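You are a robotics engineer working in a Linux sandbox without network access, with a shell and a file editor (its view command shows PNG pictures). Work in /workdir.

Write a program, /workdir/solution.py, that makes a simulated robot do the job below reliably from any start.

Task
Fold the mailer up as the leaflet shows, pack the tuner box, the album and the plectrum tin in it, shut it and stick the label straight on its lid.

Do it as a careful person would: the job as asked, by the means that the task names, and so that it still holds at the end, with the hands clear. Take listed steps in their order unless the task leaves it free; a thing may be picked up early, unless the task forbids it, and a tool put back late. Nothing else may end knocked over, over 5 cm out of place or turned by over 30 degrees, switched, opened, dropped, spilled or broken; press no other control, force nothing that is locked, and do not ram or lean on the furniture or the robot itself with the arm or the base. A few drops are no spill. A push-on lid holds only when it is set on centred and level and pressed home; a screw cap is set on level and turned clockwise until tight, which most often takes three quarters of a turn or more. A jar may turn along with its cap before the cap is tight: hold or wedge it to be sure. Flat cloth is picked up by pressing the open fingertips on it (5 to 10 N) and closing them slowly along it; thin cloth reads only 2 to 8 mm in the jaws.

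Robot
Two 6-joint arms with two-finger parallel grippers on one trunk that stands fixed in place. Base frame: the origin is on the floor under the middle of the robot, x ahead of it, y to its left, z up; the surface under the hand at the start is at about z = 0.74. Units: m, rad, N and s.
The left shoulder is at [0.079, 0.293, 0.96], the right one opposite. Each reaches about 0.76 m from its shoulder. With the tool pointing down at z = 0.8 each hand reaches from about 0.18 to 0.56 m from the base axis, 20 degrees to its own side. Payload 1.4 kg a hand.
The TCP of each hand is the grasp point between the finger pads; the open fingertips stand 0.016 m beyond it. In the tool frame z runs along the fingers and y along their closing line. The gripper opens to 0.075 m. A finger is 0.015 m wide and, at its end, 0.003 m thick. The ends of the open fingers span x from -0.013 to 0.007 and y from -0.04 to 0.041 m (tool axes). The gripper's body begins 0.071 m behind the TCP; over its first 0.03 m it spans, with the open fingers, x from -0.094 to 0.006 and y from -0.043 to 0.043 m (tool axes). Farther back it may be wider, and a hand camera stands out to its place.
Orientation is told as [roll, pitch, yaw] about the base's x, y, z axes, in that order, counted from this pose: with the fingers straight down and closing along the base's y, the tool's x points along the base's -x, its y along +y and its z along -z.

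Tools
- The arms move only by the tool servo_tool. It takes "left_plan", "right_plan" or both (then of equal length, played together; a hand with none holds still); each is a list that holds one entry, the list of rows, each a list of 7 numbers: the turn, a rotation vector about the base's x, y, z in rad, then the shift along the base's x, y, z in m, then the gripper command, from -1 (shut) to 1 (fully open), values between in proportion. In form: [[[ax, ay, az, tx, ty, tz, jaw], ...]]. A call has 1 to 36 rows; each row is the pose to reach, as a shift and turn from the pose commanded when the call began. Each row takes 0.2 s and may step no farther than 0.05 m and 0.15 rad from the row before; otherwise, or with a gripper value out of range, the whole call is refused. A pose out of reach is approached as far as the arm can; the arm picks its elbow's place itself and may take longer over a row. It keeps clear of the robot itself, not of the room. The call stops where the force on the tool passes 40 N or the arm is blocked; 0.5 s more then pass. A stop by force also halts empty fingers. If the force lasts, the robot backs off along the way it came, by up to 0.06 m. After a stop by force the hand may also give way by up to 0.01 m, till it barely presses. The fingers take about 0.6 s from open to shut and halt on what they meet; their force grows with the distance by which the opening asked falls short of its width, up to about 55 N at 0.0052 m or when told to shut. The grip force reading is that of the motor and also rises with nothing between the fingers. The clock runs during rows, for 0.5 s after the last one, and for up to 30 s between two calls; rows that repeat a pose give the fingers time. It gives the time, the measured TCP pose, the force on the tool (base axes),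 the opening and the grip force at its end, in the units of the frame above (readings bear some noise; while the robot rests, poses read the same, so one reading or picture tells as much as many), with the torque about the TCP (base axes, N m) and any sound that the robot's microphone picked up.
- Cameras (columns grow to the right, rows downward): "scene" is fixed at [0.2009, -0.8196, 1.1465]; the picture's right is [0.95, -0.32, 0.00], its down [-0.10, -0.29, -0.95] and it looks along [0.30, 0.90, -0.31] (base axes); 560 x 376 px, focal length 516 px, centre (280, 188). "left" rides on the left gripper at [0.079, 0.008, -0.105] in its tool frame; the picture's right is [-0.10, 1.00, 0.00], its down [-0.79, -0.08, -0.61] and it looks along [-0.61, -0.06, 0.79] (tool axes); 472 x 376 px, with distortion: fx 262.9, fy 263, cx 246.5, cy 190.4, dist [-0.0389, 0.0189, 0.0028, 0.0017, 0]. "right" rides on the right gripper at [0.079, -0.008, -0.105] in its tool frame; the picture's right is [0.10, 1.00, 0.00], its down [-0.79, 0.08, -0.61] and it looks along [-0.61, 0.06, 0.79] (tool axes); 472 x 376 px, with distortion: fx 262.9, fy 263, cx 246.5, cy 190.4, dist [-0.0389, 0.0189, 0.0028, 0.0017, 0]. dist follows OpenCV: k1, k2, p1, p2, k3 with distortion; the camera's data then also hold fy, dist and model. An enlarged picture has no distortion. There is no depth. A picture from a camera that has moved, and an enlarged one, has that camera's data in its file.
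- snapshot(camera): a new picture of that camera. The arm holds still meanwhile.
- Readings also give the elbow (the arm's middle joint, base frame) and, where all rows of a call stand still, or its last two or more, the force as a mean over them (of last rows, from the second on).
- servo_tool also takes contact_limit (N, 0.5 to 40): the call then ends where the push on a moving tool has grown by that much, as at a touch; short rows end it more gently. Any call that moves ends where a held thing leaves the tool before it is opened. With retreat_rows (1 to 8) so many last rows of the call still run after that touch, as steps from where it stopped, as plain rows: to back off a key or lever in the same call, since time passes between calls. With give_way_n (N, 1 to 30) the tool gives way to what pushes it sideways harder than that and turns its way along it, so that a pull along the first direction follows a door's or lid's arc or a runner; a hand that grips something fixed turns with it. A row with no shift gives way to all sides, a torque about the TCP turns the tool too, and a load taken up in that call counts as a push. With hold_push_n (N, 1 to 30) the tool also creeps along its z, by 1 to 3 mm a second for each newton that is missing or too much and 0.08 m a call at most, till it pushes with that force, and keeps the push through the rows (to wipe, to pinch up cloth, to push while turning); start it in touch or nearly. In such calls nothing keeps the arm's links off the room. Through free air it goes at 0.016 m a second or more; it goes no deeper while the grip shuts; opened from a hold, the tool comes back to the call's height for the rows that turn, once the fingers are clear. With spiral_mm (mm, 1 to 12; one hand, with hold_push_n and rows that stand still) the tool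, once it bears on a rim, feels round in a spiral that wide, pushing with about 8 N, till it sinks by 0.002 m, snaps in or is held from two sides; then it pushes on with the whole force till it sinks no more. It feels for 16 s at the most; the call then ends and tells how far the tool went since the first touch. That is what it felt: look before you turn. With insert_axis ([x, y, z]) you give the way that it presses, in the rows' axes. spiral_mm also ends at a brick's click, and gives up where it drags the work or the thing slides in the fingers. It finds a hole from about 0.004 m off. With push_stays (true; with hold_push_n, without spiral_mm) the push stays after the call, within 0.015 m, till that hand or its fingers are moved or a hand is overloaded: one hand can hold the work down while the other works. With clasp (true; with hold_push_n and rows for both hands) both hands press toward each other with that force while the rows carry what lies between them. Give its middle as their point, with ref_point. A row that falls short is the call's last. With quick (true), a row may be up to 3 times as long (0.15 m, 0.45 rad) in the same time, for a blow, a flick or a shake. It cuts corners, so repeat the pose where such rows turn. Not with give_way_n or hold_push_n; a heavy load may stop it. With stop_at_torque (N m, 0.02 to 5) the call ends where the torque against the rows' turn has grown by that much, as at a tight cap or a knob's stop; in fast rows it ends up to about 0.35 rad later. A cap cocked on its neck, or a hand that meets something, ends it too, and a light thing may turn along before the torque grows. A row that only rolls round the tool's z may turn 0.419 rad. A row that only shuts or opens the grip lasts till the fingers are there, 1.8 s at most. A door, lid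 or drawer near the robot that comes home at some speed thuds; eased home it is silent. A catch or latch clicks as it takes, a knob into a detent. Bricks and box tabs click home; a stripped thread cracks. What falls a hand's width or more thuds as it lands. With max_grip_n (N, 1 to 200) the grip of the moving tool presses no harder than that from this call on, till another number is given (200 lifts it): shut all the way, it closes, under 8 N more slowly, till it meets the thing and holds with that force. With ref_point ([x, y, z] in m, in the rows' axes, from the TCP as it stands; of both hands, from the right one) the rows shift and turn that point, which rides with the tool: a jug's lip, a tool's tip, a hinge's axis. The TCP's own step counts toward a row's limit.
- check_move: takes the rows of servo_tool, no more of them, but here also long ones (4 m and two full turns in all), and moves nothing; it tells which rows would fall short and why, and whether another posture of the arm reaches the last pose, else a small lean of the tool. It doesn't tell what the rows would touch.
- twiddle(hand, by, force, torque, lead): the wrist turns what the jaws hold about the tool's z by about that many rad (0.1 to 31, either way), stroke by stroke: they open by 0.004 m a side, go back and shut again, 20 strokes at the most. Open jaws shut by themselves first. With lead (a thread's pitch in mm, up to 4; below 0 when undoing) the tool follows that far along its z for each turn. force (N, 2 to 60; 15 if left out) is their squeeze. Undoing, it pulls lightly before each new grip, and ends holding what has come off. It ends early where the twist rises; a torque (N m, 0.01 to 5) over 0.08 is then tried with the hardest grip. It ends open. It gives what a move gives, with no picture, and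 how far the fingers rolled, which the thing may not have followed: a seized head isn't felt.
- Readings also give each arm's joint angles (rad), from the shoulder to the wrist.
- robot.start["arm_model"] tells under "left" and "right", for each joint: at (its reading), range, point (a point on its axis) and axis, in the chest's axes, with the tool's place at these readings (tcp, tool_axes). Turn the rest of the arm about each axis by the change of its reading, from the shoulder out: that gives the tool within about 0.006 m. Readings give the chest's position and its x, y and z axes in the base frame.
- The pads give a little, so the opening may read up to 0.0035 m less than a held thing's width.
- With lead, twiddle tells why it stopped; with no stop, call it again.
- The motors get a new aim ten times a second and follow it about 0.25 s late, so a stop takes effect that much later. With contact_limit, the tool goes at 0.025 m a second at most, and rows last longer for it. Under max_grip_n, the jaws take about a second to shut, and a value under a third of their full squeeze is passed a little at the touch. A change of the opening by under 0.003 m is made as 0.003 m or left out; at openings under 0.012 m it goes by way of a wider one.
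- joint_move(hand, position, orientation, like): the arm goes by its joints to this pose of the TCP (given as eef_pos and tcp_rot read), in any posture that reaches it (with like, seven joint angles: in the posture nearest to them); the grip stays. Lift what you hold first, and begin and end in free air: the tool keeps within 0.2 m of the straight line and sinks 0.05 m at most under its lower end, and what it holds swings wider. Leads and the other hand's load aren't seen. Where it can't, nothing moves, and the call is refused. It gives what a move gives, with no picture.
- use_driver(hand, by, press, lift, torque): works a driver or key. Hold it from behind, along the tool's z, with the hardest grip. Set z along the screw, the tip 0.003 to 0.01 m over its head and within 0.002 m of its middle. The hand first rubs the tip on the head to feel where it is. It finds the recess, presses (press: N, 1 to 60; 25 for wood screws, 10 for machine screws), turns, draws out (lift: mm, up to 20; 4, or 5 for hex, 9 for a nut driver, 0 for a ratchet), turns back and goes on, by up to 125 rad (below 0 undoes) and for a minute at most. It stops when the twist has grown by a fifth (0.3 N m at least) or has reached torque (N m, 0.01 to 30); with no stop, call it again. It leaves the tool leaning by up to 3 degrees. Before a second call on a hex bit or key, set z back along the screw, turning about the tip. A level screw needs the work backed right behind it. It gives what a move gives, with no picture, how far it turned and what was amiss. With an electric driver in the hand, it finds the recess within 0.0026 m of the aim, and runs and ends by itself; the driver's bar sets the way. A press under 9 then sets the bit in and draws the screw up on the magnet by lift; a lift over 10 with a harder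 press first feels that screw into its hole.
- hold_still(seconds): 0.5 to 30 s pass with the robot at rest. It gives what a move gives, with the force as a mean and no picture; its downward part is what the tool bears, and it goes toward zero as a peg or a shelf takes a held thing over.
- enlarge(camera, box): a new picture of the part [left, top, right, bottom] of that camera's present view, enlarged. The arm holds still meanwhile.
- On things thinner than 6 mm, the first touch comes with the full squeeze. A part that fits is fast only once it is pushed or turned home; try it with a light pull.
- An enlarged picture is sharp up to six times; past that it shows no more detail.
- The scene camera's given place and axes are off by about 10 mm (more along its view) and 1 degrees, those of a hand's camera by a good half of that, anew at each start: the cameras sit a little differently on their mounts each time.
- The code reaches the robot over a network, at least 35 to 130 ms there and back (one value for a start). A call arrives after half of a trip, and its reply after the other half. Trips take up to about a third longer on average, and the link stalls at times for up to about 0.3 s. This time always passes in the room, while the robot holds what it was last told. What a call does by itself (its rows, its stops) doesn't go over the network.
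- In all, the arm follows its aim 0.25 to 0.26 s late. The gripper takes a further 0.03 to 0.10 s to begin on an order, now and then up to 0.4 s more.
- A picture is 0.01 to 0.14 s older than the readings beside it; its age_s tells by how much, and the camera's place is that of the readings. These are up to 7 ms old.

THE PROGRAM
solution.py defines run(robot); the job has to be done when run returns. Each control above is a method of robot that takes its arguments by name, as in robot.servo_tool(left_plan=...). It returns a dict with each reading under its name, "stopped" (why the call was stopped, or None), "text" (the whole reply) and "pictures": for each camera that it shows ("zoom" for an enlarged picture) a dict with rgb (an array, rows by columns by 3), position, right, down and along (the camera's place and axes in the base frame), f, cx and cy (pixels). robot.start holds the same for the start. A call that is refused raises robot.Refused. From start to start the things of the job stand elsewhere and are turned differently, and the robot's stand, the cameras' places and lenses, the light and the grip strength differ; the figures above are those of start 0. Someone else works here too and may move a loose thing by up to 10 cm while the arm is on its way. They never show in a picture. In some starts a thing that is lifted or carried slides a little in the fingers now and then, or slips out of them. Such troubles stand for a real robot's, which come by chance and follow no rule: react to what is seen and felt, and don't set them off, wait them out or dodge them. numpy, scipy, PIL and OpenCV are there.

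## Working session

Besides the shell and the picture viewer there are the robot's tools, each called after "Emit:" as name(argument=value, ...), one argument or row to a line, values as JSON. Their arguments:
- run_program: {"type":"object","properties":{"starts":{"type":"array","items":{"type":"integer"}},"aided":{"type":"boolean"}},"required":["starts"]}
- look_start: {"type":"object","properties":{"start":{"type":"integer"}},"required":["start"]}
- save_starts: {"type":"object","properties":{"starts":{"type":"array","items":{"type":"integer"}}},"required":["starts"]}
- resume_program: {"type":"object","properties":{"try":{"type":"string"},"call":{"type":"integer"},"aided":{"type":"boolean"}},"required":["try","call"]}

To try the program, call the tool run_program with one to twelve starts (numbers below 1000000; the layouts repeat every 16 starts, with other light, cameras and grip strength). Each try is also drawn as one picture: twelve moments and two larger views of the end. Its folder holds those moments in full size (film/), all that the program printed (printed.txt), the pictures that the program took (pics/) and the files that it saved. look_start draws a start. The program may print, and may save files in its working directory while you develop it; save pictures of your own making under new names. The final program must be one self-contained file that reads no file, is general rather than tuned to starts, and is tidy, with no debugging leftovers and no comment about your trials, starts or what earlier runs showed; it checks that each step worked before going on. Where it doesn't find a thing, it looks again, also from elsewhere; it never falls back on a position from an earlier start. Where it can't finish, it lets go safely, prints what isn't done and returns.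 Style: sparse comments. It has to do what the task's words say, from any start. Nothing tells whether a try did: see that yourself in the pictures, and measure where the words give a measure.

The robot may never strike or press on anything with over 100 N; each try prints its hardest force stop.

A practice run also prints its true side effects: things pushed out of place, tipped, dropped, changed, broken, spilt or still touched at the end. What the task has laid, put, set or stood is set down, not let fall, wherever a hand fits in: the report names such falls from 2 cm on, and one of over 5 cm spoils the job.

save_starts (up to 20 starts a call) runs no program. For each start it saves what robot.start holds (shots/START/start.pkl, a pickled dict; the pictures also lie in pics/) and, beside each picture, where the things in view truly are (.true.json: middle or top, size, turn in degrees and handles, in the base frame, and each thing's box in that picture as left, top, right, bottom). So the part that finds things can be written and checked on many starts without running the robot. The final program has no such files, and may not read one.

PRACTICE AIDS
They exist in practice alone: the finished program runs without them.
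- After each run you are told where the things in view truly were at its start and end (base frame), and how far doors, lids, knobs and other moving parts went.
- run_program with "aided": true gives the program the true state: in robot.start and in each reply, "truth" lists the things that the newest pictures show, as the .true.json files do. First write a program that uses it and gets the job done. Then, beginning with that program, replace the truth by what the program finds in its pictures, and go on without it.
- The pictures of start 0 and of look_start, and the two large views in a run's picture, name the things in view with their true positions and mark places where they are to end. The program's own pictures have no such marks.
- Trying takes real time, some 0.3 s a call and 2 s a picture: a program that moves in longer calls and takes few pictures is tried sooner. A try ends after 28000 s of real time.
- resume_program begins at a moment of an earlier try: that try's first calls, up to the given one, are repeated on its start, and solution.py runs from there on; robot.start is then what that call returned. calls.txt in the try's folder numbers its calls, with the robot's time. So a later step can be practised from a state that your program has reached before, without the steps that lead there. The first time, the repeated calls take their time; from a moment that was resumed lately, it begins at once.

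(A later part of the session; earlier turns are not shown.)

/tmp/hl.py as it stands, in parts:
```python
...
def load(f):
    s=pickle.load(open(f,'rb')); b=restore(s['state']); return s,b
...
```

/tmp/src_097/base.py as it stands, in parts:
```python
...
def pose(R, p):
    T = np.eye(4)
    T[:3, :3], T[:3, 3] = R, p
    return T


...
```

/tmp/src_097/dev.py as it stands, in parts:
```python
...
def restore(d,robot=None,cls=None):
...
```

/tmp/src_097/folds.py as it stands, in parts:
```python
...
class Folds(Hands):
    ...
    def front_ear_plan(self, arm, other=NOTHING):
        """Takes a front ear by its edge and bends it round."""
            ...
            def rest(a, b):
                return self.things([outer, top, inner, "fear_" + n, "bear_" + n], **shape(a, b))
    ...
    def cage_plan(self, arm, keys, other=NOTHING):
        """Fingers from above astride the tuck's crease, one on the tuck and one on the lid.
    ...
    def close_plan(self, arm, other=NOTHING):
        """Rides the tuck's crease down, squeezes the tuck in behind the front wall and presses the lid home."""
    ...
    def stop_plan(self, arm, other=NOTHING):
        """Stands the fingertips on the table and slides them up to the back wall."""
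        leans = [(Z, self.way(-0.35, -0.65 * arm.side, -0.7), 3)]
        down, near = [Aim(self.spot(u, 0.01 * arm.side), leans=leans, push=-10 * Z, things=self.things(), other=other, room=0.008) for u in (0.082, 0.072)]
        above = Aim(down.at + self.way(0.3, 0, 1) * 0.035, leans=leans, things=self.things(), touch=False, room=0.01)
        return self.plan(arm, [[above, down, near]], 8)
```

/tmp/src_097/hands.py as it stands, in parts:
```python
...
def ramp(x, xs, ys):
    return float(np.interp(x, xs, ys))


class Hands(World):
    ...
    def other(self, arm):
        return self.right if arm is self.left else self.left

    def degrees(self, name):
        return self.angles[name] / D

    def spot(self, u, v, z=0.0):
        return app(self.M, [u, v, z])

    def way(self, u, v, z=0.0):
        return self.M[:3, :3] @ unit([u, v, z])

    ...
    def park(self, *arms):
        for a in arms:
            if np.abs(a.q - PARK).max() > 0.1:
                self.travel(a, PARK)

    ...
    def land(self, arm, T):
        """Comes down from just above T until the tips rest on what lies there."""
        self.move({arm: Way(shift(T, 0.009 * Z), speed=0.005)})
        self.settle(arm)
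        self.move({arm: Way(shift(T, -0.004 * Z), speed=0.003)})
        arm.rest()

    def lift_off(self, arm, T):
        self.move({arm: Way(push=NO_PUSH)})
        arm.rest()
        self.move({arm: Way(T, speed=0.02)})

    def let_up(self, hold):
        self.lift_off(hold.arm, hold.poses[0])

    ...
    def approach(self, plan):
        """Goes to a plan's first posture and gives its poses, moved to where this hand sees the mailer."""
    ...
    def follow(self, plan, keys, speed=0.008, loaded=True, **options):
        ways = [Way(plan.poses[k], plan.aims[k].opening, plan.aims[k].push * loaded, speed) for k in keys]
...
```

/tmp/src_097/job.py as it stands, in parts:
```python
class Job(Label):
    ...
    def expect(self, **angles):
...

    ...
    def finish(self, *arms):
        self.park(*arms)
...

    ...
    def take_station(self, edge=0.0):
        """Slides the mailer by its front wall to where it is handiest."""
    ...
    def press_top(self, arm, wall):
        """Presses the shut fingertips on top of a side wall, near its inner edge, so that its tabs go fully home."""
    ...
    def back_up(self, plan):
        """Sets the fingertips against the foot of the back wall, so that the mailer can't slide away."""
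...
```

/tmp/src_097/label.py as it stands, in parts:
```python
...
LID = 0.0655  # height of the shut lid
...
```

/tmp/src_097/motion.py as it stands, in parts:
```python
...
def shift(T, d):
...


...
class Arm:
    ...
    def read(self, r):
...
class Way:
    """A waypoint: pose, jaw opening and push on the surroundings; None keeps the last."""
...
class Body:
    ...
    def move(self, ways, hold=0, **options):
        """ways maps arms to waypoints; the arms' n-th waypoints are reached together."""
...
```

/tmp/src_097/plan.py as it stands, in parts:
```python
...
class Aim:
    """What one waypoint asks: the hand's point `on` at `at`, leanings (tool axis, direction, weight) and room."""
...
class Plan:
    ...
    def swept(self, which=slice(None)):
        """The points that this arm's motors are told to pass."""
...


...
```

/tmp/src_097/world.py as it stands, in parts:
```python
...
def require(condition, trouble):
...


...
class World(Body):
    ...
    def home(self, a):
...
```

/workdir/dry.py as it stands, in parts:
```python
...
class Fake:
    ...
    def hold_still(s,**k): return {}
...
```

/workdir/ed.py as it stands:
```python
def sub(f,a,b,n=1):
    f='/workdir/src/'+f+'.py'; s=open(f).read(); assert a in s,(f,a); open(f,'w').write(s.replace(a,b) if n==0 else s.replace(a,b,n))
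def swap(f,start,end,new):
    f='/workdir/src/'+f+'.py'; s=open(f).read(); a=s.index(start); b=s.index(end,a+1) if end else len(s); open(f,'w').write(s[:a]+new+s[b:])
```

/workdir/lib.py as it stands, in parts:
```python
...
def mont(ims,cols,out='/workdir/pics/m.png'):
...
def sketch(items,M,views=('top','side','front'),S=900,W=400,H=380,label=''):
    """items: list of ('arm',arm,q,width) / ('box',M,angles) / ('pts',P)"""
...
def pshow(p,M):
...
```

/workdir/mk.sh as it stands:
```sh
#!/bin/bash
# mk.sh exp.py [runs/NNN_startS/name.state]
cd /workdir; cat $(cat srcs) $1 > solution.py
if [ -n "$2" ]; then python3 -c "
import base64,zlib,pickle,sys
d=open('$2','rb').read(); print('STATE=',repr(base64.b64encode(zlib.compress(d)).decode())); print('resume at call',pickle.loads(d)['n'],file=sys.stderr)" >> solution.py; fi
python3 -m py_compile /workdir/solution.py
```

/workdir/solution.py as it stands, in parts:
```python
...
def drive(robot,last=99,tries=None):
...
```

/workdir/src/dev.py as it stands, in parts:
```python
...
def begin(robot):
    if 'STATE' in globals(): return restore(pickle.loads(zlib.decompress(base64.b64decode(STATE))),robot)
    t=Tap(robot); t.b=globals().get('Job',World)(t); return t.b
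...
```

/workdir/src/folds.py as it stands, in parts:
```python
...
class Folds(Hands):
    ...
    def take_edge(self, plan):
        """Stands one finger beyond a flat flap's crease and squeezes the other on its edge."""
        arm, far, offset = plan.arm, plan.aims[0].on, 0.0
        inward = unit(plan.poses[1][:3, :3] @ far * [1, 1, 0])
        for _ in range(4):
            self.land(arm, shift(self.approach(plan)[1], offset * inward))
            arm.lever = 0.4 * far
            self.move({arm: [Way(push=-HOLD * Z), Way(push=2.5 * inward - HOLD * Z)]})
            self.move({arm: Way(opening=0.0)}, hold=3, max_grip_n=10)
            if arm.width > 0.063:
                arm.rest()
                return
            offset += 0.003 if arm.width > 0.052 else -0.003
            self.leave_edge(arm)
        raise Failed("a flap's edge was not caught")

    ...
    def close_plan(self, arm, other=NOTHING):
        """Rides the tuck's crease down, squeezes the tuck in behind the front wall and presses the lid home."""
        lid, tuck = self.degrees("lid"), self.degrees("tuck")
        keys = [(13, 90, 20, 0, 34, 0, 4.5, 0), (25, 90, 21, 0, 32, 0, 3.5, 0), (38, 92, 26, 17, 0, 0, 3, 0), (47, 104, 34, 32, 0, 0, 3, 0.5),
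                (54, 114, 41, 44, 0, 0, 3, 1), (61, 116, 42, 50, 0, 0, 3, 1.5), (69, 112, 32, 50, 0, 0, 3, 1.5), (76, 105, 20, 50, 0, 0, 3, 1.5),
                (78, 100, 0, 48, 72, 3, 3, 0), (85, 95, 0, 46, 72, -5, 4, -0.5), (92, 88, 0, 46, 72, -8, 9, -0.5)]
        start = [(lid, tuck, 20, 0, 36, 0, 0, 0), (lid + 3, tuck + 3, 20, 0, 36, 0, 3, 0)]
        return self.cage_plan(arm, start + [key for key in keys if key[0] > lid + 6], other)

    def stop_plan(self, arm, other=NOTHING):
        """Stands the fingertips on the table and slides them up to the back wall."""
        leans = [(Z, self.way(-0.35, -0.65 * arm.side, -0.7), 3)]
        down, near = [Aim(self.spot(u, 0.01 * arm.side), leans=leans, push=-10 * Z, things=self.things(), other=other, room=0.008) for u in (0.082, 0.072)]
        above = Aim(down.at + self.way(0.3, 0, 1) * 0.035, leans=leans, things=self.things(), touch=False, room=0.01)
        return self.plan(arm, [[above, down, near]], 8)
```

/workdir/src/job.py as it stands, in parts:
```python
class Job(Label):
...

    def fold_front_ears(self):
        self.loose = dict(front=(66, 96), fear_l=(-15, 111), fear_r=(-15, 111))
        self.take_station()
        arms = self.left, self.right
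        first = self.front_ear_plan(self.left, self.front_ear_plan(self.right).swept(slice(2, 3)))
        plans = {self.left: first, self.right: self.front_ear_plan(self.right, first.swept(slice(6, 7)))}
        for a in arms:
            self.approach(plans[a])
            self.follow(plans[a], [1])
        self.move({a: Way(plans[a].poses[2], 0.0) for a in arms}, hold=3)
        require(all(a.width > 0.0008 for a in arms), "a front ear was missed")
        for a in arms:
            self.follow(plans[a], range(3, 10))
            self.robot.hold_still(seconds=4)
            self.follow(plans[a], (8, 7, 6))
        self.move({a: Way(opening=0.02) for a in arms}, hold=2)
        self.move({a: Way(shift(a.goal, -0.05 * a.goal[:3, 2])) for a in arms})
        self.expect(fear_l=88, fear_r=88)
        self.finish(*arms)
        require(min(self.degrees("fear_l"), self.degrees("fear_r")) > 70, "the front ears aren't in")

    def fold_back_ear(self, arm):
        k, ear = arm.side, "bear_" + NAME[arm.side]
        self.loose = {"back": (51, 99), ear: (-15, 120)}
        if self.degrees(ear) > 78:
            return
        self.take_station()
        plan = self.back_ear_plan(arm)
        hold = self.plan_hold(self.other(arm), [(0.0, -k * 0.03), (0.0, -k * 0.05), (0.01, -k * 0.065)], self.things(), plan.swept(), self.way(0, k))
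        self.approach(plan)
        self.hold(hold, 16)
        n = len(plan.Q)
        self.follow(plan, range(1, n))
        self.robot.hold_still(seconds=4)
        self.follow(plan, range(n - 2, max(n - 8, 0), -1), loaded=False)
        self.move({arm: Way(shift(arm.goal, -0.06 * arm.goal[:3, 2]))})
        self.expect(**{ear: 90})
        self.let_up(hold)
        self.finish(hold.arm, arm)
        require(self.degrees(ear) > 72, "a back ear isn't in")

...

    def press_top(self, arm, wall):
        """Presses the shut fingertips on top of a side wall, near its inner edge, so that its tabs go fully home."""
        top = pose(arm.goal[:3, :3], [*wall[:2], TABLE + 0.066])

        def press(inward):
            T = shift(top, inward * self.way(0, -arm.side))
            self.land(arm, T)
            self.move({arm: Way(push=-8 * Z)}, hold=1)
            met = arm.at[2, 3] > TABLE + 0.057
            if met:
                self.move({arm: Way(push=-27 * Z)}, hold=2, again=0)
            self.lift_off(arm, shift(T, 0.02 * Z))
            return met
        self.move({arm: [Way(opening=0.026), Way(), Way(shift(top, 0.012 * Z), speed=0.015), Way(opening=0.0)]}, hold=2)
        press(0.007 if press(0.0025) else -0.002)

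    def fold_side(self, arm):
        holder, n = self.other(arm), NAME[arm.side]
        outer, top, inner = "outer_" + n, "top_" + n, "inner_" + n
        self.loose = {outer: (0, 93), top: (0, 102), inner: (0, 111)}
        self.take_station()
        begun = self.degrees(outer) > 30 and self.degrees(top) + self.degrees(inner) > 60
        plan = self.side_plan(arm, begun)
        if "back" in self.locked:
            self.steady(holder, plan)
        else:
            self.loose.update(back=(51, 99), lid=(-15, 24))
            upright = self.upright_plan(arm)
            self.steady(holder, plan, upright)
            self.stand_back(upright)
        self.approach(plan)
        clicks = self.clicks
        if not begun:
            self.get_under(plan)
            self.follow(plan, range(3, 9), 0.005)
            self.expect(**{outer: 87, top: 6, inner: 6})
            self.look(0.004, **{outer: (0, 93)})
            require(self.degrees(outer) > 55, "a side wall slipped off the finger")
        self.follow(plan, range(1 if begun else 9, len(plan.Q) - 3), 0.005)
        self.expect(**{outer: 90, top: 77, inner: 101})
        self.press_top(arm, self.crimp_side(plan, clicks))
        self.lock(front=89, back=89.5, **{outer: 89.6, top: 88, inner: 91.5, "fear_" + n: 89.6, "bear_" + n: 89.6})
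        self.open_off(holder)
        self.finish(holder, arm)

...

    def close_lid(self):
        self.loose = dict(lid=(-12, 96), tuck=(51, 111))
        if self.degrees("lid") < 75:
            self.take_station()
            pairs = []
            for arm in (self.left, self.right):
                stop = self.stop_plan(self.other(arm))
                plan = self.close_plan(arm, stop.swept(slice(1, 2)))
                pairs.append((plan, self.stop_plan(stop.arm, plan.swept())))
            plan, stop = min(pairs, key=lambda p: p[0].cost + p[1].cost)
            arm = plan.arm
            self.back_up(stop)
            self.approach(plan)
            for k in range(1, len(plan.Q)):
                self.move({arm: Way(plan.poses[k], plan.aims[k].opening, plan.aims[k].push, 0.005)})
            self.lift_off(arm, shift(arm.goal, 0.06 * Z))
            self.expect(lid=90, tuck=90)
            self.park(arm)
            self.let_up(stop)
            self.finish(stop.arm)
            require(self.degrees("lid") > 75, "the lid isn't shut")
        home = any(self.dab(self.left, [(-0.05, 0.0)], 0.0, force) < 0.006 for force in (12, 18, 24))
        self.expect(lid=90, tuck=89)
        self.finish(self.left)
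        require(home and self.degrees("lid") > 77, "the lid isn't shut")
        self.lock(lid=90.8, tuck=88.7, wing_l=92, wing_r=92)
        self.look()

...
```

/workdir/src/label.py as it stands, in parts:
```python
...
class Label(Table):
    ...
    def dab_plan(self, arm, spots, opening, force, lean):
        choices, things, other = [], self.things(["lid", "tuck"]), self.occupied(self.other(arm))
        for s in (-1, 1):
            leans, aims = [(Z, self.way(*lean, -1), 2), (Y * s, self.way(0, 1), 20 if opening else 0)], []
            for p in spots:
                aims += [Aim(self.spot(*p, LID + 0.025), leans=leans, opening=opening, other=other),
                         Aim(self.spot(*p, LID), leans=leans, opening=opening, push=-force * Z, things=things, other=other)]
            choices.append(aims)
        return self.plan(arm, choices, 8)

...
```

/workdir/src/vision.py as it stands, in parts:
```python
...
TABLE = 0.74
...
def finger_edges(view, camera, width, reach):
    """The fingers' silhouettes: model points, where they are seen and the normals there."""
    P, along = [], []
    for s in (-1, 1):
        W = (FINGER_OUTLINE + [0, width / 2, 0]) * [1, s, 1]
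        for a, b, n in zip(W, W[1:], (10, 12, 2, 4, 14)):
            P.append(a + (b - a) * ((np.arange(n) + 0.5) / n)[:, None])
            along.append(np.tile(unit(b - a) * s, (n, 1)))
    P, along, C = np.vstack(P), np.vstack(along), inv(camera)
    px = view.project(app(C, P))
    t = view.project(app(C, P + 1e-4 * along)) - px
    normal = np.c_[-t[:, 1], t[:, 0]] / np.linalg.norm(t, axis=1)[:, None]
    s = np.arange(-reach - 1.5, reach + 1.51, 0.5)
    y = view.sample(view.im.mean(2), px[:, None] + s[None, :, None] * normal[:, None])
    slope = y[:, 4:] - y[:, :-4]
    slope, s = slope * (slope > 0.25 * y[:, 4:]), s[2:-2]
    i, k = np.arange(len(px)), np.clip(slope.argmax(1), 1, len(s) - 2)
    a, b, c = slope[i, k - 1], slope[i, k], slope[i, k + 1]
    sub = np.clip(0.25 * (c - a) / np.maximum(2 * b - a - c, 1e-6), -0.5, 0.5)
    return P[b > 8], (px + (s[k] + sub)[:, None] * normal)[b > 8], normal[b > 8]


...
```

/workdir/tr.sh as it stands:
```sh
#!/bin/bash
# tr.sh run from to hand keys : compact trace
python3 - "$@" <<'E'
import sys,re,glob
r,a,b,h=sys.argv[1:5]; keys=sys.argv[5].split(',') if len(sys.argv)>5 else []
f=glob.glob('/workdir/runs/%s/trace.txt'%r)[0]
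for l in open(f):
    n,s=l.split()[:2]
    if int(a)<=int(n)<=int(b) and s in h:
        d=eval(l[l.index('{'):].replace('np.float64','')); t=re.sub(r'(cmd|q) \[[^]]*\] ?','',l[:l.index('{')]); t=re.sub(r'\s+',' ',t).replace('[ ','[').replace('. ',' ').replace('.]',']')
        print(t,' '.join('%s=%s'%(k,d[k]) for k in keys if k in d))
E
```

```bash
cd /workdir; python3 - <<'E'
exec(open('/workdir/ed.py').read())
# edge caught with room to spare
sub('folds','''            if arm.width > 0.063:
                arm.rest()
                return
            offset += 0.003 if arm.width > 0.052 else -0.003''','''            if 0.063 < arm.width < 0.073:
                arm.rest()
                return
            offset += 0.003 if 0.052 < arm.width <= 0.063 else -0.003''')
# front ears
swap('job','    def fold_front_ears(self):','    def fold_back_ear','''    def bend_front_ears(self):
        self.take_station()
        L, R = arms = self.left, self.right
        first = self.front_ear_plan(L, self.front_ear_plan(R).swept(slice(2, 3)))
        plans = {L: first, R: self.front_ear_plan(R, first.swept(slice(6, 7)))}
        for a in arms:
            self.approach(plans[a])
            self.follow(plans[a], [1])
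        self.move({a: Way(plans[a].poses[2], 0.0) for a in arms}, hold=3)
        require(all(a.width > 0.0008 for a in arms), "a front ear was missed")
        for a, back in ((L, (8, 7, 6)), (R, (8, 7))):
            self.follow(plans[a], range(3, 10))
            self.robot.hold_still(seconds=4)
            self.follow(plans[a], back)
        self.move({L: Way(opening=0.024), R: Way(opening=0.036)}, hold=2)
        self.move({a: Way(shift(a.goal, -0.05 * a.goal[:3, 2])) for a in arms})
        self.expect(fear_l=88, fear_r=88)
        self.finish(*arms)
        return min(self.degrees("fear_l"), self.degrees("fear_r"))

    def fold_front_ears(self):
        """An ear that stands out would stop its side wall from rising."""
        self.loose = dict(front=(66, 96), fear_l=(-15, 111), fear_r=(-15, 111))
        require(self.bend_front_ears() > 78 or self.bend_front_ears() > 72, "the front ears aren't in")

''')
swap('job','    def press_top(self','    def fold_side','''    def press_top(self, arm, wall):
        """Presses the shut fingertips on top of a side wall, near its inner edge, so that its tabs go fully home."""
        top, inward, aim = pose(arm.goal[:3, :3], [*wall[:2], TABLE + 0.066]), self.way(0, -arm.side), 0.002
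        self.move({arm: [Way(opening=0.026), Way(), Way(shift(top, 0.012 * Z), speed=0.015), Way(opening=0.0)]}, hold=2)
        for tries_left in (3, 2, 1, 0):
            T = shift(top, aim * inward)
            self.land(arm, T)
            landed = (arm.at - top)[:3, 3] @ inward
            if landed > -0.0015 or not tries_left:
                self.move({arm: Way(push=-8 * Z)}, hold=1)
                if arm.at[2, 3] > TABLE + 0.06:
                    self.move({arm: Way(push=-27 * Z)}, hold=2, again=0)
                    break
            aim += -0.003 if landed > -0.0015 else 0.0015
            self.lift_off(arm, shift(T, 0.014 * Z))
        self.lift_off(arm, shift(T, 0.02 * Z))

''')
swap('folds','''        start = [(lid, tuck, 20, 0, 36''','''    def stop_plan''','''        if lid < 30:
            start = [(lid, tuck, 20, 0, 36, 0, 0, 0), (lid + 3, tuck + 3, 20, 0, 36, 0, 3, 0)]
        else:  # the lid no longer springs against the hand, so the tuck is drawn in by its edge
            start = [(lid, tuck, 65, 0, 74, 30, 0, 0), (lid, tuck / 2 + 55, 62, 0, 72, 28, 0, 1.5), (lid + 1, 112, 55, 42, 0, 0, 1, 2)]
        return self.cage_plan(arm, start + [key for key in keys if key[0] > lid + 6], other)

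''')
swap('job','    def close_lid(self):','        home = any(','''    def ride_down(self, plan):
        """Follows the closing plan, making up for what the hand lags behind toward the back."""
        arm, u, ahead = plan.arm, self.way(1, 0), 0.0
        for k in range(1, len(plan.Q)):
            self.move({arm: Way(shift(plan.poses[k], -ahead * u), plan.aims[k].opening, plan.aims[k].push, 0.005)})
            lag = (arm.at - plan.poses[k])[:3, 3] @ u
            if max(len(plan.Q) - 10, 1) < k < len(plan.Q) - 3:
                ahead = np.clip(ahead + 0.8 * (lag + 0.002), 0, 0.025)

    def close_lid(self):
        self.loose = dict(lid=(-12, 96), tuck=(51, 111))
        if self.degrees("lid") < 66:
            if self.degrees("lid") < 30:
                self.take_station()
            pairs = []
            for arm in (self.left, self.right):
                stop = self.stop_plan(self.other(arm))
                plan = self.close_plan(arm, stop.swept(slice(1, 2)))
                pairs.append((plan, self.stop_plan(stop.arm, plan.swept())))
            plan, stop = min(pairs, key=lambda p: p[0].cost + p[1].cost)
            arm = plan.arm
            self.back_up(stop)
            self.approach(plan)
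            self.ride_down(plan)
            self.lift_off(arm, shift(arm.goal, 0.06 * Z))
            self.expect(lid=90, tuck=90)
            self.park(arm)
            self.let_up(stop)
            self.finish(stop.arm)
            require(self.degrees("lid") > 66, "the lid isn't shut")
''')
sub('label','''                aims += [Aim(self.spot(*p, LID + 0.025), leans''','''                aims += [Aim(self.spot(*p, LID + clear), leans''')
sub('label','''        for s in (-1, 1):
            leans, aims = [(Z, self.way(*lean, -1), 2)''','''        clear = ramp(self.degrees("lid"), [66, 86], [0.065, 0.025])
        for s in (-1, 1):
            leans, aims = [(Z, self.way(*lean, -1), 2)''')
E
cat /tmp/cp.py; ls runs/097_start109/shot08[4-5]*; ./tr.sh 097_start65 690 740 lr lid,tuck,box | cut -c1-170 | tail -32
```

```text
exec(open('/workdir/lib.py').read())
for r in sys.argv[1:]:
    b=restore(pickle.load(open(f'/workdir/runs/{r}/s17.state','rb'))); pairs=[]
    for arm in (b.left,b.right):
        stop=b.stop_plan(b.other(arm)); plan=b.close_plan(arm,stop.swept(slice(1,2))); pairs.append((plan,b.stop_plan(stop.arm,plan.swept())))
    p,s=min(pairs,key=lambda p:p[0].cost+p[1].cost)
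    print(r,p.arm.name,np.round(p.costs).astype(int),np.round(s.costs).astype(int),[round(float(np.degrees(np.arcsin(abs(T[2,1]))))) for T in p.poses[-5:]])
runs/097_start109/shot0843.pkl
runs/097_start109/shot0844.pkl
runs/097_start109/shot0845.pkl
runs/097_start109/shot0846.pkl
runs/097_start109/shot0847.pkl
runs/097_start109/shot0848.pkl
runs/097_start109/shot0852.pkl
704 r goal [-73.9 -237.3 380.8] at [-70.6 -236.2 376.7] push [0 0 0] F [-1.1 1 -2.6] w 0.0303  lid=36.7 tuck=78.6 box=[-0.0, -3.4, 2.1, 0.0]
708 l goal [92.1 10 33.5] at [89.1 10.8 29.4] push [0 0 0] F [-3.5 1.6 0.9] w 0.0  lid=36.7 tuck=78.6 box=[0.6, 1.9, -0.3, 0.0]
709 l goal [92.1 10 33.5] at [98.8 5.6 38.6] push [0 0 0] F [-4.1 1.5 0.7] w 0.0  lid=36.7 tuck=78.6 box=[0.6, 1.9, -0.3, 0.0]
710 l goal [92.1 10 33.5] at [85.1 12 30.4] push [0 0 0] F [0.4 0.5 1.5] w 0.0  lid=36.7 tuck=78.6 box=[0.6, 1.9, -0.3, 0.0]
712 l goal [81.9 10.1 9 ] at [80.7 11.8 10.4] push [0 0 0] F [-2.2 0.9 1.4] w 0.0  lid=36.7 box=[2.6, -0.2, 0.7, 0.0]
713 l goal [81.9 10.1 9 ] at [84 9.4 9.1] push [0 0 0] F [-2.2 0.5 1.3] w 0.0  lid=36.7 box=[2.6, -0.2, 0.7, 0.0]
714 l goal [81.9 10.1 9 ] at [82.2 10 6.1] push [0 0 0] F [-4.1 2.2 1.1] w 0.0  lid=36.7 box=[2.6, -0.2, 0.7, 0.0]
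715 l goal [81.9 10.1 9 ] at [82.2 11.6 6.7] push [0 0 0] F [-0.8 -0.4 -1.5] w 0.0  lid=36.7 box=[2.6, -0.2, 0.7, 0.0]
716 l goal [81.9 10.1 -4 ] at [87.5 9.2 -2 ] push [0 0 0] F [-2.1 0.9 1.5] w 0.0  lid=36.7 box=[2.6, -0.2, 0.7, 0.0]
717 l goal [87.5 9.2 -2 ] at [83.6 10.3 -2 ] push [-1.5 -0 -2 ] F [-4.3 0.9 0.5] w 0.0  lid=36.7 box=[2.6, -0.2, 0.7, 0.0]
718 l goal [75.8 9 -2 ] at [79.5 10.4 -2.4] push [-1.5 -0 -2 ] F [5.8 -0.4 2.2] w 0.0  lid=36.7 box=[2.6, -0.2, 0.7, 0.0]
719 l goal [68.3 8.9 -2 ] at [75.6 10.5 -1.9] push [-1.5 -0 -2 ] F [7 1.1 3.6] w 0.0  lid=36.7 box=[2.6, -0.2, 0.7, 0.0]
720 l goal [64.6 8.8 -2 ] at [73 10.4 -1.9] push [-1.5 -0 -2 ] F [6.6 0.7 2.1] w 0.0  lid=36.7 box=[1.6, -1.1, 0.7, 0.0]
721 l goal [63.5 8.8 -2 ] at [72.4 10.1 -2.1] push [-1.5 -0 -2 ] F [5.9 0.4 2.3] w 0.0  lid=36.7 box=[1.6, -1.1, 0.7, 0.0]
722 l goal [63.5 8.8 -2 ] at [73.8 9.8 -1 ] push [-2.5 -0 -10 ] F [5.6 0.7 9.9] w 0.0  lid=36.7 box=[1.6, -1.1, 0.7, 0.0]
723 r goal [-9.7 -2.2 189.9] at [-12.2 -4 185 ] push [0 0 0] F [-2.5 -2.6 -1.9] w 0.0363  lid=36.7 tuck=78.6 box=[1.6, -1.1, 0.7, 0.0]
724 r goal [-9.7 -2.2 189.9] at [-8.1 0.6 190.3] push [0 0 0] F [0 0 -1.1] w 0.0363  lid=36.7 tuck=78.6 box=[1.6, -1.1, 0.7, 0.0]
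725 r goal [-9.7 -2.2 189.9] at [-7.6 0.1 190.8] push [0 0 0] F [3.4 1.6 0.2] w 0.0363  lid=36.7 tuck=78.6 box=[1.6, -1.1, 0.7, 0.0]
727 r goal [-11.8 0.1 160.5] at [-15 -2.6 159.3] push [0 0 0] F [-0.5 0.1 2.4] w 0.0363  lid=38.7 tuck=79.4 box=[1.9, -1.1, -0.5, 0.0]
728 r goal [-16.2 0.1 154.4] at [-26.1 -4.8 144.2] push [0 0 -3] F [2 0.8 1.2] w 0.0363  lid=46.0 tuck=81.6 box=[1.9, -1.1, -0.5, 0.0]
729 r goal [-23.8 0.1 129.4] at [-35.6 -6.4 121.4] push [0.5 -0 -3 ] F [1.2 1.6 2.6] w 0.0426  lid=56.4 tuck=87.5 box=[1.9, -1.1, -0.5, 0.0]
730 r goal [-24.1 0.1 109.8] at [-35.4 -6.2 103.2] push [1 -0 -3] F [-0.1 0.6 1.3] w 0.0489  lid=63.3 tuck=98.5 box=[1.9, -1.1, -0.5, 0.0]
731 r goal [-25.5 0.1 96.3] at [-33.6 -6.8 88 ] push [1.5 -0 -3 ] F [-1.9 0.2 4.5] w 0.052  lid=70.8 tuck=104.8 box=[1.9, -1.1, -0.5, 0.0]
732 r goal [-30.5 0.1 88.1] at [-35.7 -5.8 82 ] push [1.5 -0 -3 ] F [-4.4 -1 3.8] w 0.052  lid=75.6 tuck=102.6 box=[1.9, -1.1, -0.5, 0.0]
733 r goal [-34.6 0.1 82 ] at [-36.9 -5.2 77.7] push [1.5 -0 -3 ] F [-2.9 -1.9 2.9] w 0.0522  lid=80.3 tuck=97.8 box=[1.9, -1.1, -0.5, 0.0]
734 r goal [-48.1 0.1 82.3] at [-39.9 -3 79.2] push [0 0 -3] F [0.4 -1.9 1.7] w 0.0721  lid=79.1 tuck=98.4 box=[0.9, -1.1, -0.5, 0.0]
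735 r goal [-51.8 0.1 77.8] at [-43.2 -3.3 74 ] push [-0.5 0 -4 ] F [-0.1 -1.9 3.8] w 0.0721  lid=87.4 tuck=92.2 box=[-0.0, 0.0, -0.5, 0.0]
736 r goal [-52.1 0.1 69.5] at [-42.3 -3 72.4] push [-0.5 0 -9 ] F [-2.6 -2.8 13 ] w 0.0718  lid=90.8 tuck=88.8 box=[-0.0, 0.0, -0.5, 0.0]
737 r goal [-52.1 0.1 69.5] at [-44 -2.6 71.2] push [0 0 0] F [-1.1 -2.5 3.7] w 0.072  lid=90.8 tuck=88.8 box=[-0.0, 0.0, -0.5, 0.0]
738 r goal [-52.1 0.1 129.5] at [-47.2 1 130.7] push [0 0 0] F [0.3 -0.3 -0.8] w 0.072  lid=90.8 tuck=88.8 box=[-0.0, 0.0, -0.5, 0.0]
739 r goal [-81.6 -230.4 380.8] at [-85.1 -231.4 384.7] push [0 0 0] F [-0.3 0.7 -0.9] w 0.072  lid=90.8 tuck=88.8 box=[-0.0, 0.0, -0.5, 0.0]
740 l goal [64 7.5 -2 ] at [71.1 8 -2.9] push [0 0 0] F [0.9 -0.1 -0.9] w 0.0  lid=90.8 tuck=88.8 box=[-0.0, 0.0, -0.5, 0.0]
```

```bash
cd /workdir; python3 - <<'E'
exec(open('/workdir/ed.py').read())
sub('job','''            if max(len(plan.Q) - 10, 1) < k < len(plan.Q) - 3:
                ahead = np.clip(ahead + 0.8 * (lag + 0.002), 0, 0.025)''','''            if max(len(plan.Q) - 9, 1) < k < len(plan.Q) - 3:
                ahead = np.clip(ahead + 0.8 * (lag - np.clip(lag, -0.006, -0.001)), -0.008, 0.025)''')
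sub('dev',"if 'STATE' in globals(): return","if 'STATE' in globals() and robot.start['time_s']>5: return")
E
cat > /tmp/rc.py <<'E'
exec(open('/workdir/lib.py').read())
d=pickle.load(open('/workdir/runs/097_start109/shot0848.pkl','rb'))['state']; pickle.dump(d,open('/workdir/runs/097_start109/retry.state','wb'))
b=restore(d); print(b.k,b.degrees('lid'),b.degrees('tuck'),d['n']); pairs=[]
for arm in (b.left,b.right):
    stop=b.stop_plan(b.other(arm)); plan=b.close_plan(arm,stop.swept(slice(1,2))); pairs.append((plan,b.stop_plan(stop.arm,plan.swept())))
p,s=min(pairs,key=lambda p:p[0].cost+p[1].cost)
print(p.arm.name,np.round(p.costs).astype(int),np.round(s.costs).astype(int)); pshow(p,b.M); print([round(a.opening*1000) for a in p.aims])
ims=[]
for k,(l,t) in ((0,(46,84)),(1,(46,84)),(2,(46,97)),(3,(47,112)),(4,(54,114)),(5,(61,116))):
    ims+=sketch([('box',b.M,{**b.angles,'lid':l*D,'tuck':t*D}),('arm',p.arm,p.Q[k],p.aims[k].opening)],b.M,('side',),S=1100)
mont(ims,3)
E
python3 /tmp/rc.py
```

```text
17 46.290127203838374 83.51631375956156 848
left [0 0 0 0 0 0 0 0 0 0 0] [0 0 0]
  at [-45.   0. 163.] z [ 0.46 -0.43 -0.78] x [ 0.21  0.9  -0.37] cost 0.0 q [ 55.   3. 125.  14.  95. -48.]
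  at [-45.   0. 133.] z [ 0.45 -0.39 -0.8 ] x [ 0.2   0.92 -0.34] cost 0.0 q [ 56.   7. 127.   9.  96. -47.]
  at [-33.   0. 123.] z [ 0.43 -0.39 -0.81] x [ 0.18  0.92 -0.35] cost 0.0 q [ 54.  10. 125.   9.  94. -48.]
  at [-22.   0. 114.] z [ 0.37 -0.41 -0.84] x [ 0.16  0.91 -0.37] cost 0.0 q [ 51.  14. 121.  12.  89. -49.]
  at [-24.  -0. 109.] z [ 0.28 -0.43 -0.86] x [ 0.13  0.9  -0.41] cost 0.1 q [ 48.  16. 118.  16.  84. -48.]
  at [-26.   0.  96.] z [ 0.32 -0.39 -0.86] x [ 0.14  0.92 -0.36] cost 0.1 q [ 50.  17. 120.  12.  88. -48.]
  at [-31.   0.  87.] z [ 0.27 -0.39 -0.88] x [ 0.11  0.92 -0.37] cost 0.0 q [ 50.  19. 119.  15.  85. -47.]
  at [-35.   0.  81.] z [ 0.16 -0.4  -0.9 ] x [ 0.07  0.92 -0.4 ] cost 0.0 q [ 47.  22. 114.  21.  79. -47.]
  at [-48.   0.  82.] z [ 0.05 -0.41 -0.91] x [ 0.02  0.91 -0.41] cost 0.0 q [ 46.  23. 111.  27.  74. -47.]
  at [-52.   0.  77.] z [-0.07 -0.44 -0.9 ] x [-0.04  0.9  -0.44] cost 0.0 q [ 43.  27. 106.  33.  67. -47.]
  at [-52.   0.  69.] z [-0.12 -0.44 -0.89] x [-0.06  0.9  -0.44] cost 0.0 q [ 42.  30. 104.  35.  65. -48.]
[74, 74, 72, 58, 49, 52, 51, 51, 72, 72, 72]
```

View /workdir/pics/m.png

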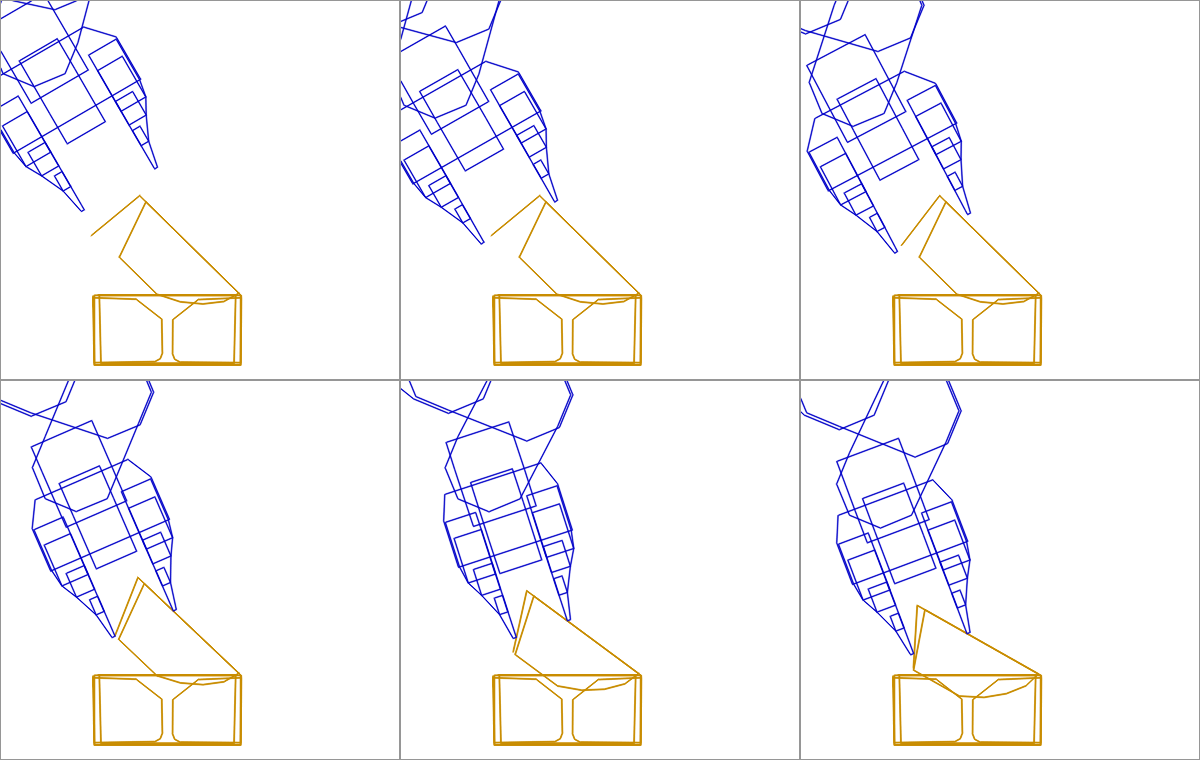

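```bash
cd /workdir; cat > exp/both.py <<'E'
def run(robot):
    drive(robot, last=17 if robot.start['time_s'] > 5 else 99)
E
./mk.sh exp/both.py runs/097_start109/retry.state; cp solution.py keep_098.py
```

```text
resume at call 848
```

Emit:
resume_program(
  try="097_start109",
  call=848,
  aided=true,
)

```text
start 109: the program ran to its end; ended at 2022 s after 176 calls; force stops 1, the hardest at 40 N; side effects: none; picture: runs/098_start109/film.png
truly, at the start (base frame, m): mailer middle [0.337, -0.132, 0.741], turned -63.0 degrees; tuner box middle [0.33, 0.212, 0.749], turned -102.0 degrees; mailer inside top [0.341, -0.13, 0.743], turned -63.0 degrees; album middle [0.486, 0.19, 0.748], turned 24.0 degrees; plectrum tin middle [0.23, 0.155, 0.748], turned 2.0 degrees; label middle [0.479, -0.434, 0.815], turned -84.0 degrees; mailer front wall middle [0.25, -0.177, 0.741], turned to 0.0 degrees (shut 90.0, open 0.0); mailer back wall middle [0.425, -0.087, 0.741], turned to -0.0 degrees (shut 90.0, open 0.0); mailer left outer wall middle [0.273, -0.008, 0.741], turned to 0.0 degrees (shut 90.0, open 0.0); mailer left front ear middle [0.189, -0.057, 0.741], turned to -0.0 degrees (shut 90.0, open 0.0); mailer right outer wall middle [0.401, -0.256, 0.741], turned to 0.0 degrees (shut 90.0, open 0.0); mailer right front ear middle [0.313, -0.296, 0.741], turned to -0.0 degrees (shut 90.0, open 0.0); mailer left wall top middle [0.257, 0.023, 0.741], turned to 0.0 degrees (shut 90.0, open 0.0); mailer left back ear middle [0.361, 0.032, 0.741], turned to 0.0 degrees (shut 90.0, open 0.0); mailer right wall top middle [0.417, -0.287, 0.741], turned to 0.0 degrees (shut 90.0, open 0.0); mailer right back ear middle [0.485, -0.207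, 0.741], turned to 0.0 degrees (shut 90.0, open 0.0)
truly, at the end (base frame, m): mailer middle [0.257, -0.03, 0.741], turned -73.0 degrees; tuner box middle [0.272, -0.069, 0.752], turned 107.0 degrees; mailer inside top [0.261, -0.028, 0.743], turned -73.0 degrees; album middle [0.277, -0.07, 0.769], turned -73.0 degrees; plectrum tin middle [0.282, 0.034, 0.751], turned -73.0 degrees; label middle [0.479, -0.434, 0.815], turned -84.0 degrees; mailer tuck flap middle [0.246, -0.033, 0.924], turned to 66.3 degrees (shut 90.0, open 0.0); mailer right lid wing middle [0.304, -0.115, 0.857], turned to 94.3 degrees (shut 90.0, open 0.0); mailer left lid wing middle [0.247, 0.068, 0.857], turned to 92.5 degrees (shut 90.0, open 0.0); mailer right wall top middle [0.289, -0.13, 0.805], turned to 89.5 degrees (shut 90.0, open 0.0); mailer lid middle [0.297, -0.017, 0.864], turned to 23.4 degrees (shut 90.0, open 0.0); mailer right outer wall middle [0.29, -0.133, 0.773], turned to 89.6 degrees (shut 90.0, open 0.0); mailer left wall top middle [0.226, 0.071, 0.805], turned to 85.0 degrees (shut 90.0, open 0.0); mailer left outer wall middle [0.225, 0.074, 0.773], turned to 89.6 degrees (shut 90.0, open 0.0); mailer front wall middle [0.194, -0.049, 0.773], turned to 90.7 degrees (shut 90.0, open 0.0); mailer left inner wall middle [0.227, 0.067, 0.774], turned to 94.3 degrees (shut 90.0, open 0.0)
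truly, parts that move: mailer front wall turns from 90 (shut) to 0 (open) degrees: 0 at the start, 0 to 145.6 on the way, 90.7 at the end; mailer back wall turns from 90 (shut) to 0 (open) degrees: -0 at the start, -0 to 147.9 on the way, 89.6 at the end; mailer left outer wall turns from 90 (shut) to 0 (open) degrees: 0 at the start, -0.1 to 90.5 on the way, 89.6 at the end; mailer left front ear turns from 90 (shut) to 0 (open) degrees: -0 at the start, -21.6 to 144.5 on the way, 89.6 at the end; mailer right outer wall turns from 90 (shut) to 0 (open) degrees: 0 at the start, -0.1 to 90.4 on the way, 89.6 at the end; mailer right front ear turns from 90 (shut) to 0 (open) degrees: -0 at the start, -21.6 to 149 on the way, 89.6 at the end; mailer left wall top turns from 90 (shut) to 0 (open) degrees: 0 at the start, 0 to 97.8 on the way, 85 at the end; mailer left back ear turns from 90 (shut) to 0 (open) degrees: 0 at the start, -27.8 to 153.8 on the way, 89.6 at the end
STOPPED at 17 shut the lid the lid isn't shut
```

```bash
cd /workdir; cat srcs; cat mk.sh; cat runs/098_start109/log.txt | head -120
```

```text
src/base.py src/motion.py src/vision.py src/fit.py src/plan.py src/things.py src/world.py src/hands.py src/folds.py src/table.py src/label.py src/job.py src/main.py src/dev.py
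#!/bin/bash
# mk.sh exp.py [runs/NNN_startS/name.state]
cd /workdir; cat $(cat srcs) $1 > solution.py
if [ -n "$2" ]; then python3 -c "
import base64,zlib,pickle,sys
d=open('$2','rb').read(); print('STATE=',repr(base64.b64encode(zlib.compress(d)).decode())); print('resume at call',pickle.loads(d)['n'],file=sys.stderr)" >> solution.py; fi
python3 -m py_compile /workdir/solution.py
    sight 852 r 0.56 [3.8 9.3 2.7]
    sight 866 l 0.84 [ -1.4 -10.9   2.3]
  !! call 878 stopped: stopped in row 3 (left hand): the held thing left the tool; the commanded pose is now the measured one
  look 887 3 share 0.58 moved [-28.   0.] 4.9 err [-0.2  1.3] 0.0 lid 47/44.9(0.9) tuck 83/82.3(0.7)
  FAILED: the lid isn't shut
  look 890 3 share 0.57 moved [-0.  0.] -0.1 err [-0.5  1.6] -0.1 lid 47/44.9(0.9) tuck 84/82.3(0.8)
    sight 894 r 0.54 [ 3.1 -2.1  0.3]
  !! call 911 stopped: stopped in row 3 (left hand): the held thing left the tool; the commanded pose is now the measured one
  !! call 922 stopped: stopped in row 3 (left hand): the held thing left the tool; the commanded pose is now the measured one
  look 931 3 share 0.58 moved [-40.   0.] 4.2 err [0. 2.] -0.4 lid 47/44.9(0.9) tuck 84/82.3(0.7)
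  FAILED: the lid isn't shut
  look 934 3 share 0.57 moved [-0.  1.] 0.0 err [-0.1  2.7] -0.3 lid 47/44.9(0.9) tuck 84/82.3(0.7)
    sight 938 l 0.49 [1.1 1.  0.4]
    sight 950 r 0.88 [ 1.7 -6.5  0. ]
  !! call 953 stopped: stopped in row 3 (right hand): the held thing left the tool; the commanded pose is now the measured one
  !! call 965 stopped: stopped in row 4 (right hand): the held thing left the tool; the commanded pose is now the measured one
  look 973 3 share 0.57 moved [-65. -22.] 4.3 err [1.7 3.3] -0.5 lid 36/35.1(0.8) tuck 78/76.5(0.7)
  FAILED: the lid isn't shut
  look 976 3 share 0.58 moved [-0. -1.] -0.0 err [1.4 1.8] -0.5 lid 36/35.1(0.8) tuck 78/76.5(0.8)
    plan stop_plan r 0 [ 2 17 10]
    plan cage_plan l 0 [119 155 175 323 287 321 342 353 303 461 476 491]
    plan stop_plan r 0 [ 2 19 20]
    plan cage_plan r 0 [  1  27   6  11   1  26  47  47  32 103 108  84]
  look 986 3 share 0.54 moved [-1. -2.] 0.1 err [1.  0.1] -0.4 
    sight 986 l 0.54 [-0.4 -1.5  0. ]
    sight 1000 r 0.92 [ 4.9 -8.3  0.3]
  !! call 1006 right hand out of reach, approached as far as the arm can: row 3 (row 3: the arm would meet the robot's body; short by 0.004 m and 0.052 rad)
  !! call 1007 right hand out of reach, approached as far as the arm can: row 15 (row 15: the arm would meet the robot's body; short by 0.005 m and 0.017 rad)
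  !! call 1008 right hand out of reach, approached as far as the arm can: row 13 (row 13: the arm would meet the robot's body; short by 0.004 m and 0.017 rad)
  !! call 1009 right hand out of reach, approached as far as the arm can: row 17 (row 17: the arm would meet the robot's body; short by 0.004 m and 0.035 rad)
  !! call 1010 stopped: stopped in row 25 (right hand): the arm was blocked (hand on something outside); the commanded pose is now the measured one
  !! call 1010 right hand out of reach, approached as far as the arm can: row 25 (row 25: the arm would meet the robot's body; short by 0.007 m and 0.035 rad)
  !! call 1011 right hand out of reach, approached as far as the arm can: row 17 (row 17: the arm would meet the robot's body; short by 0.005 m and 0.017 rad)
  look 1023 3 share 0.55 moved [5. 7.] 6.7 err [3. 2.] -0.7 lid 24/23.4(0.7) tuck 67/66.3(0.8)
  FAILED: the lid isn't shut
STOPPED at 17 shut the lid the lid isn't shut
```

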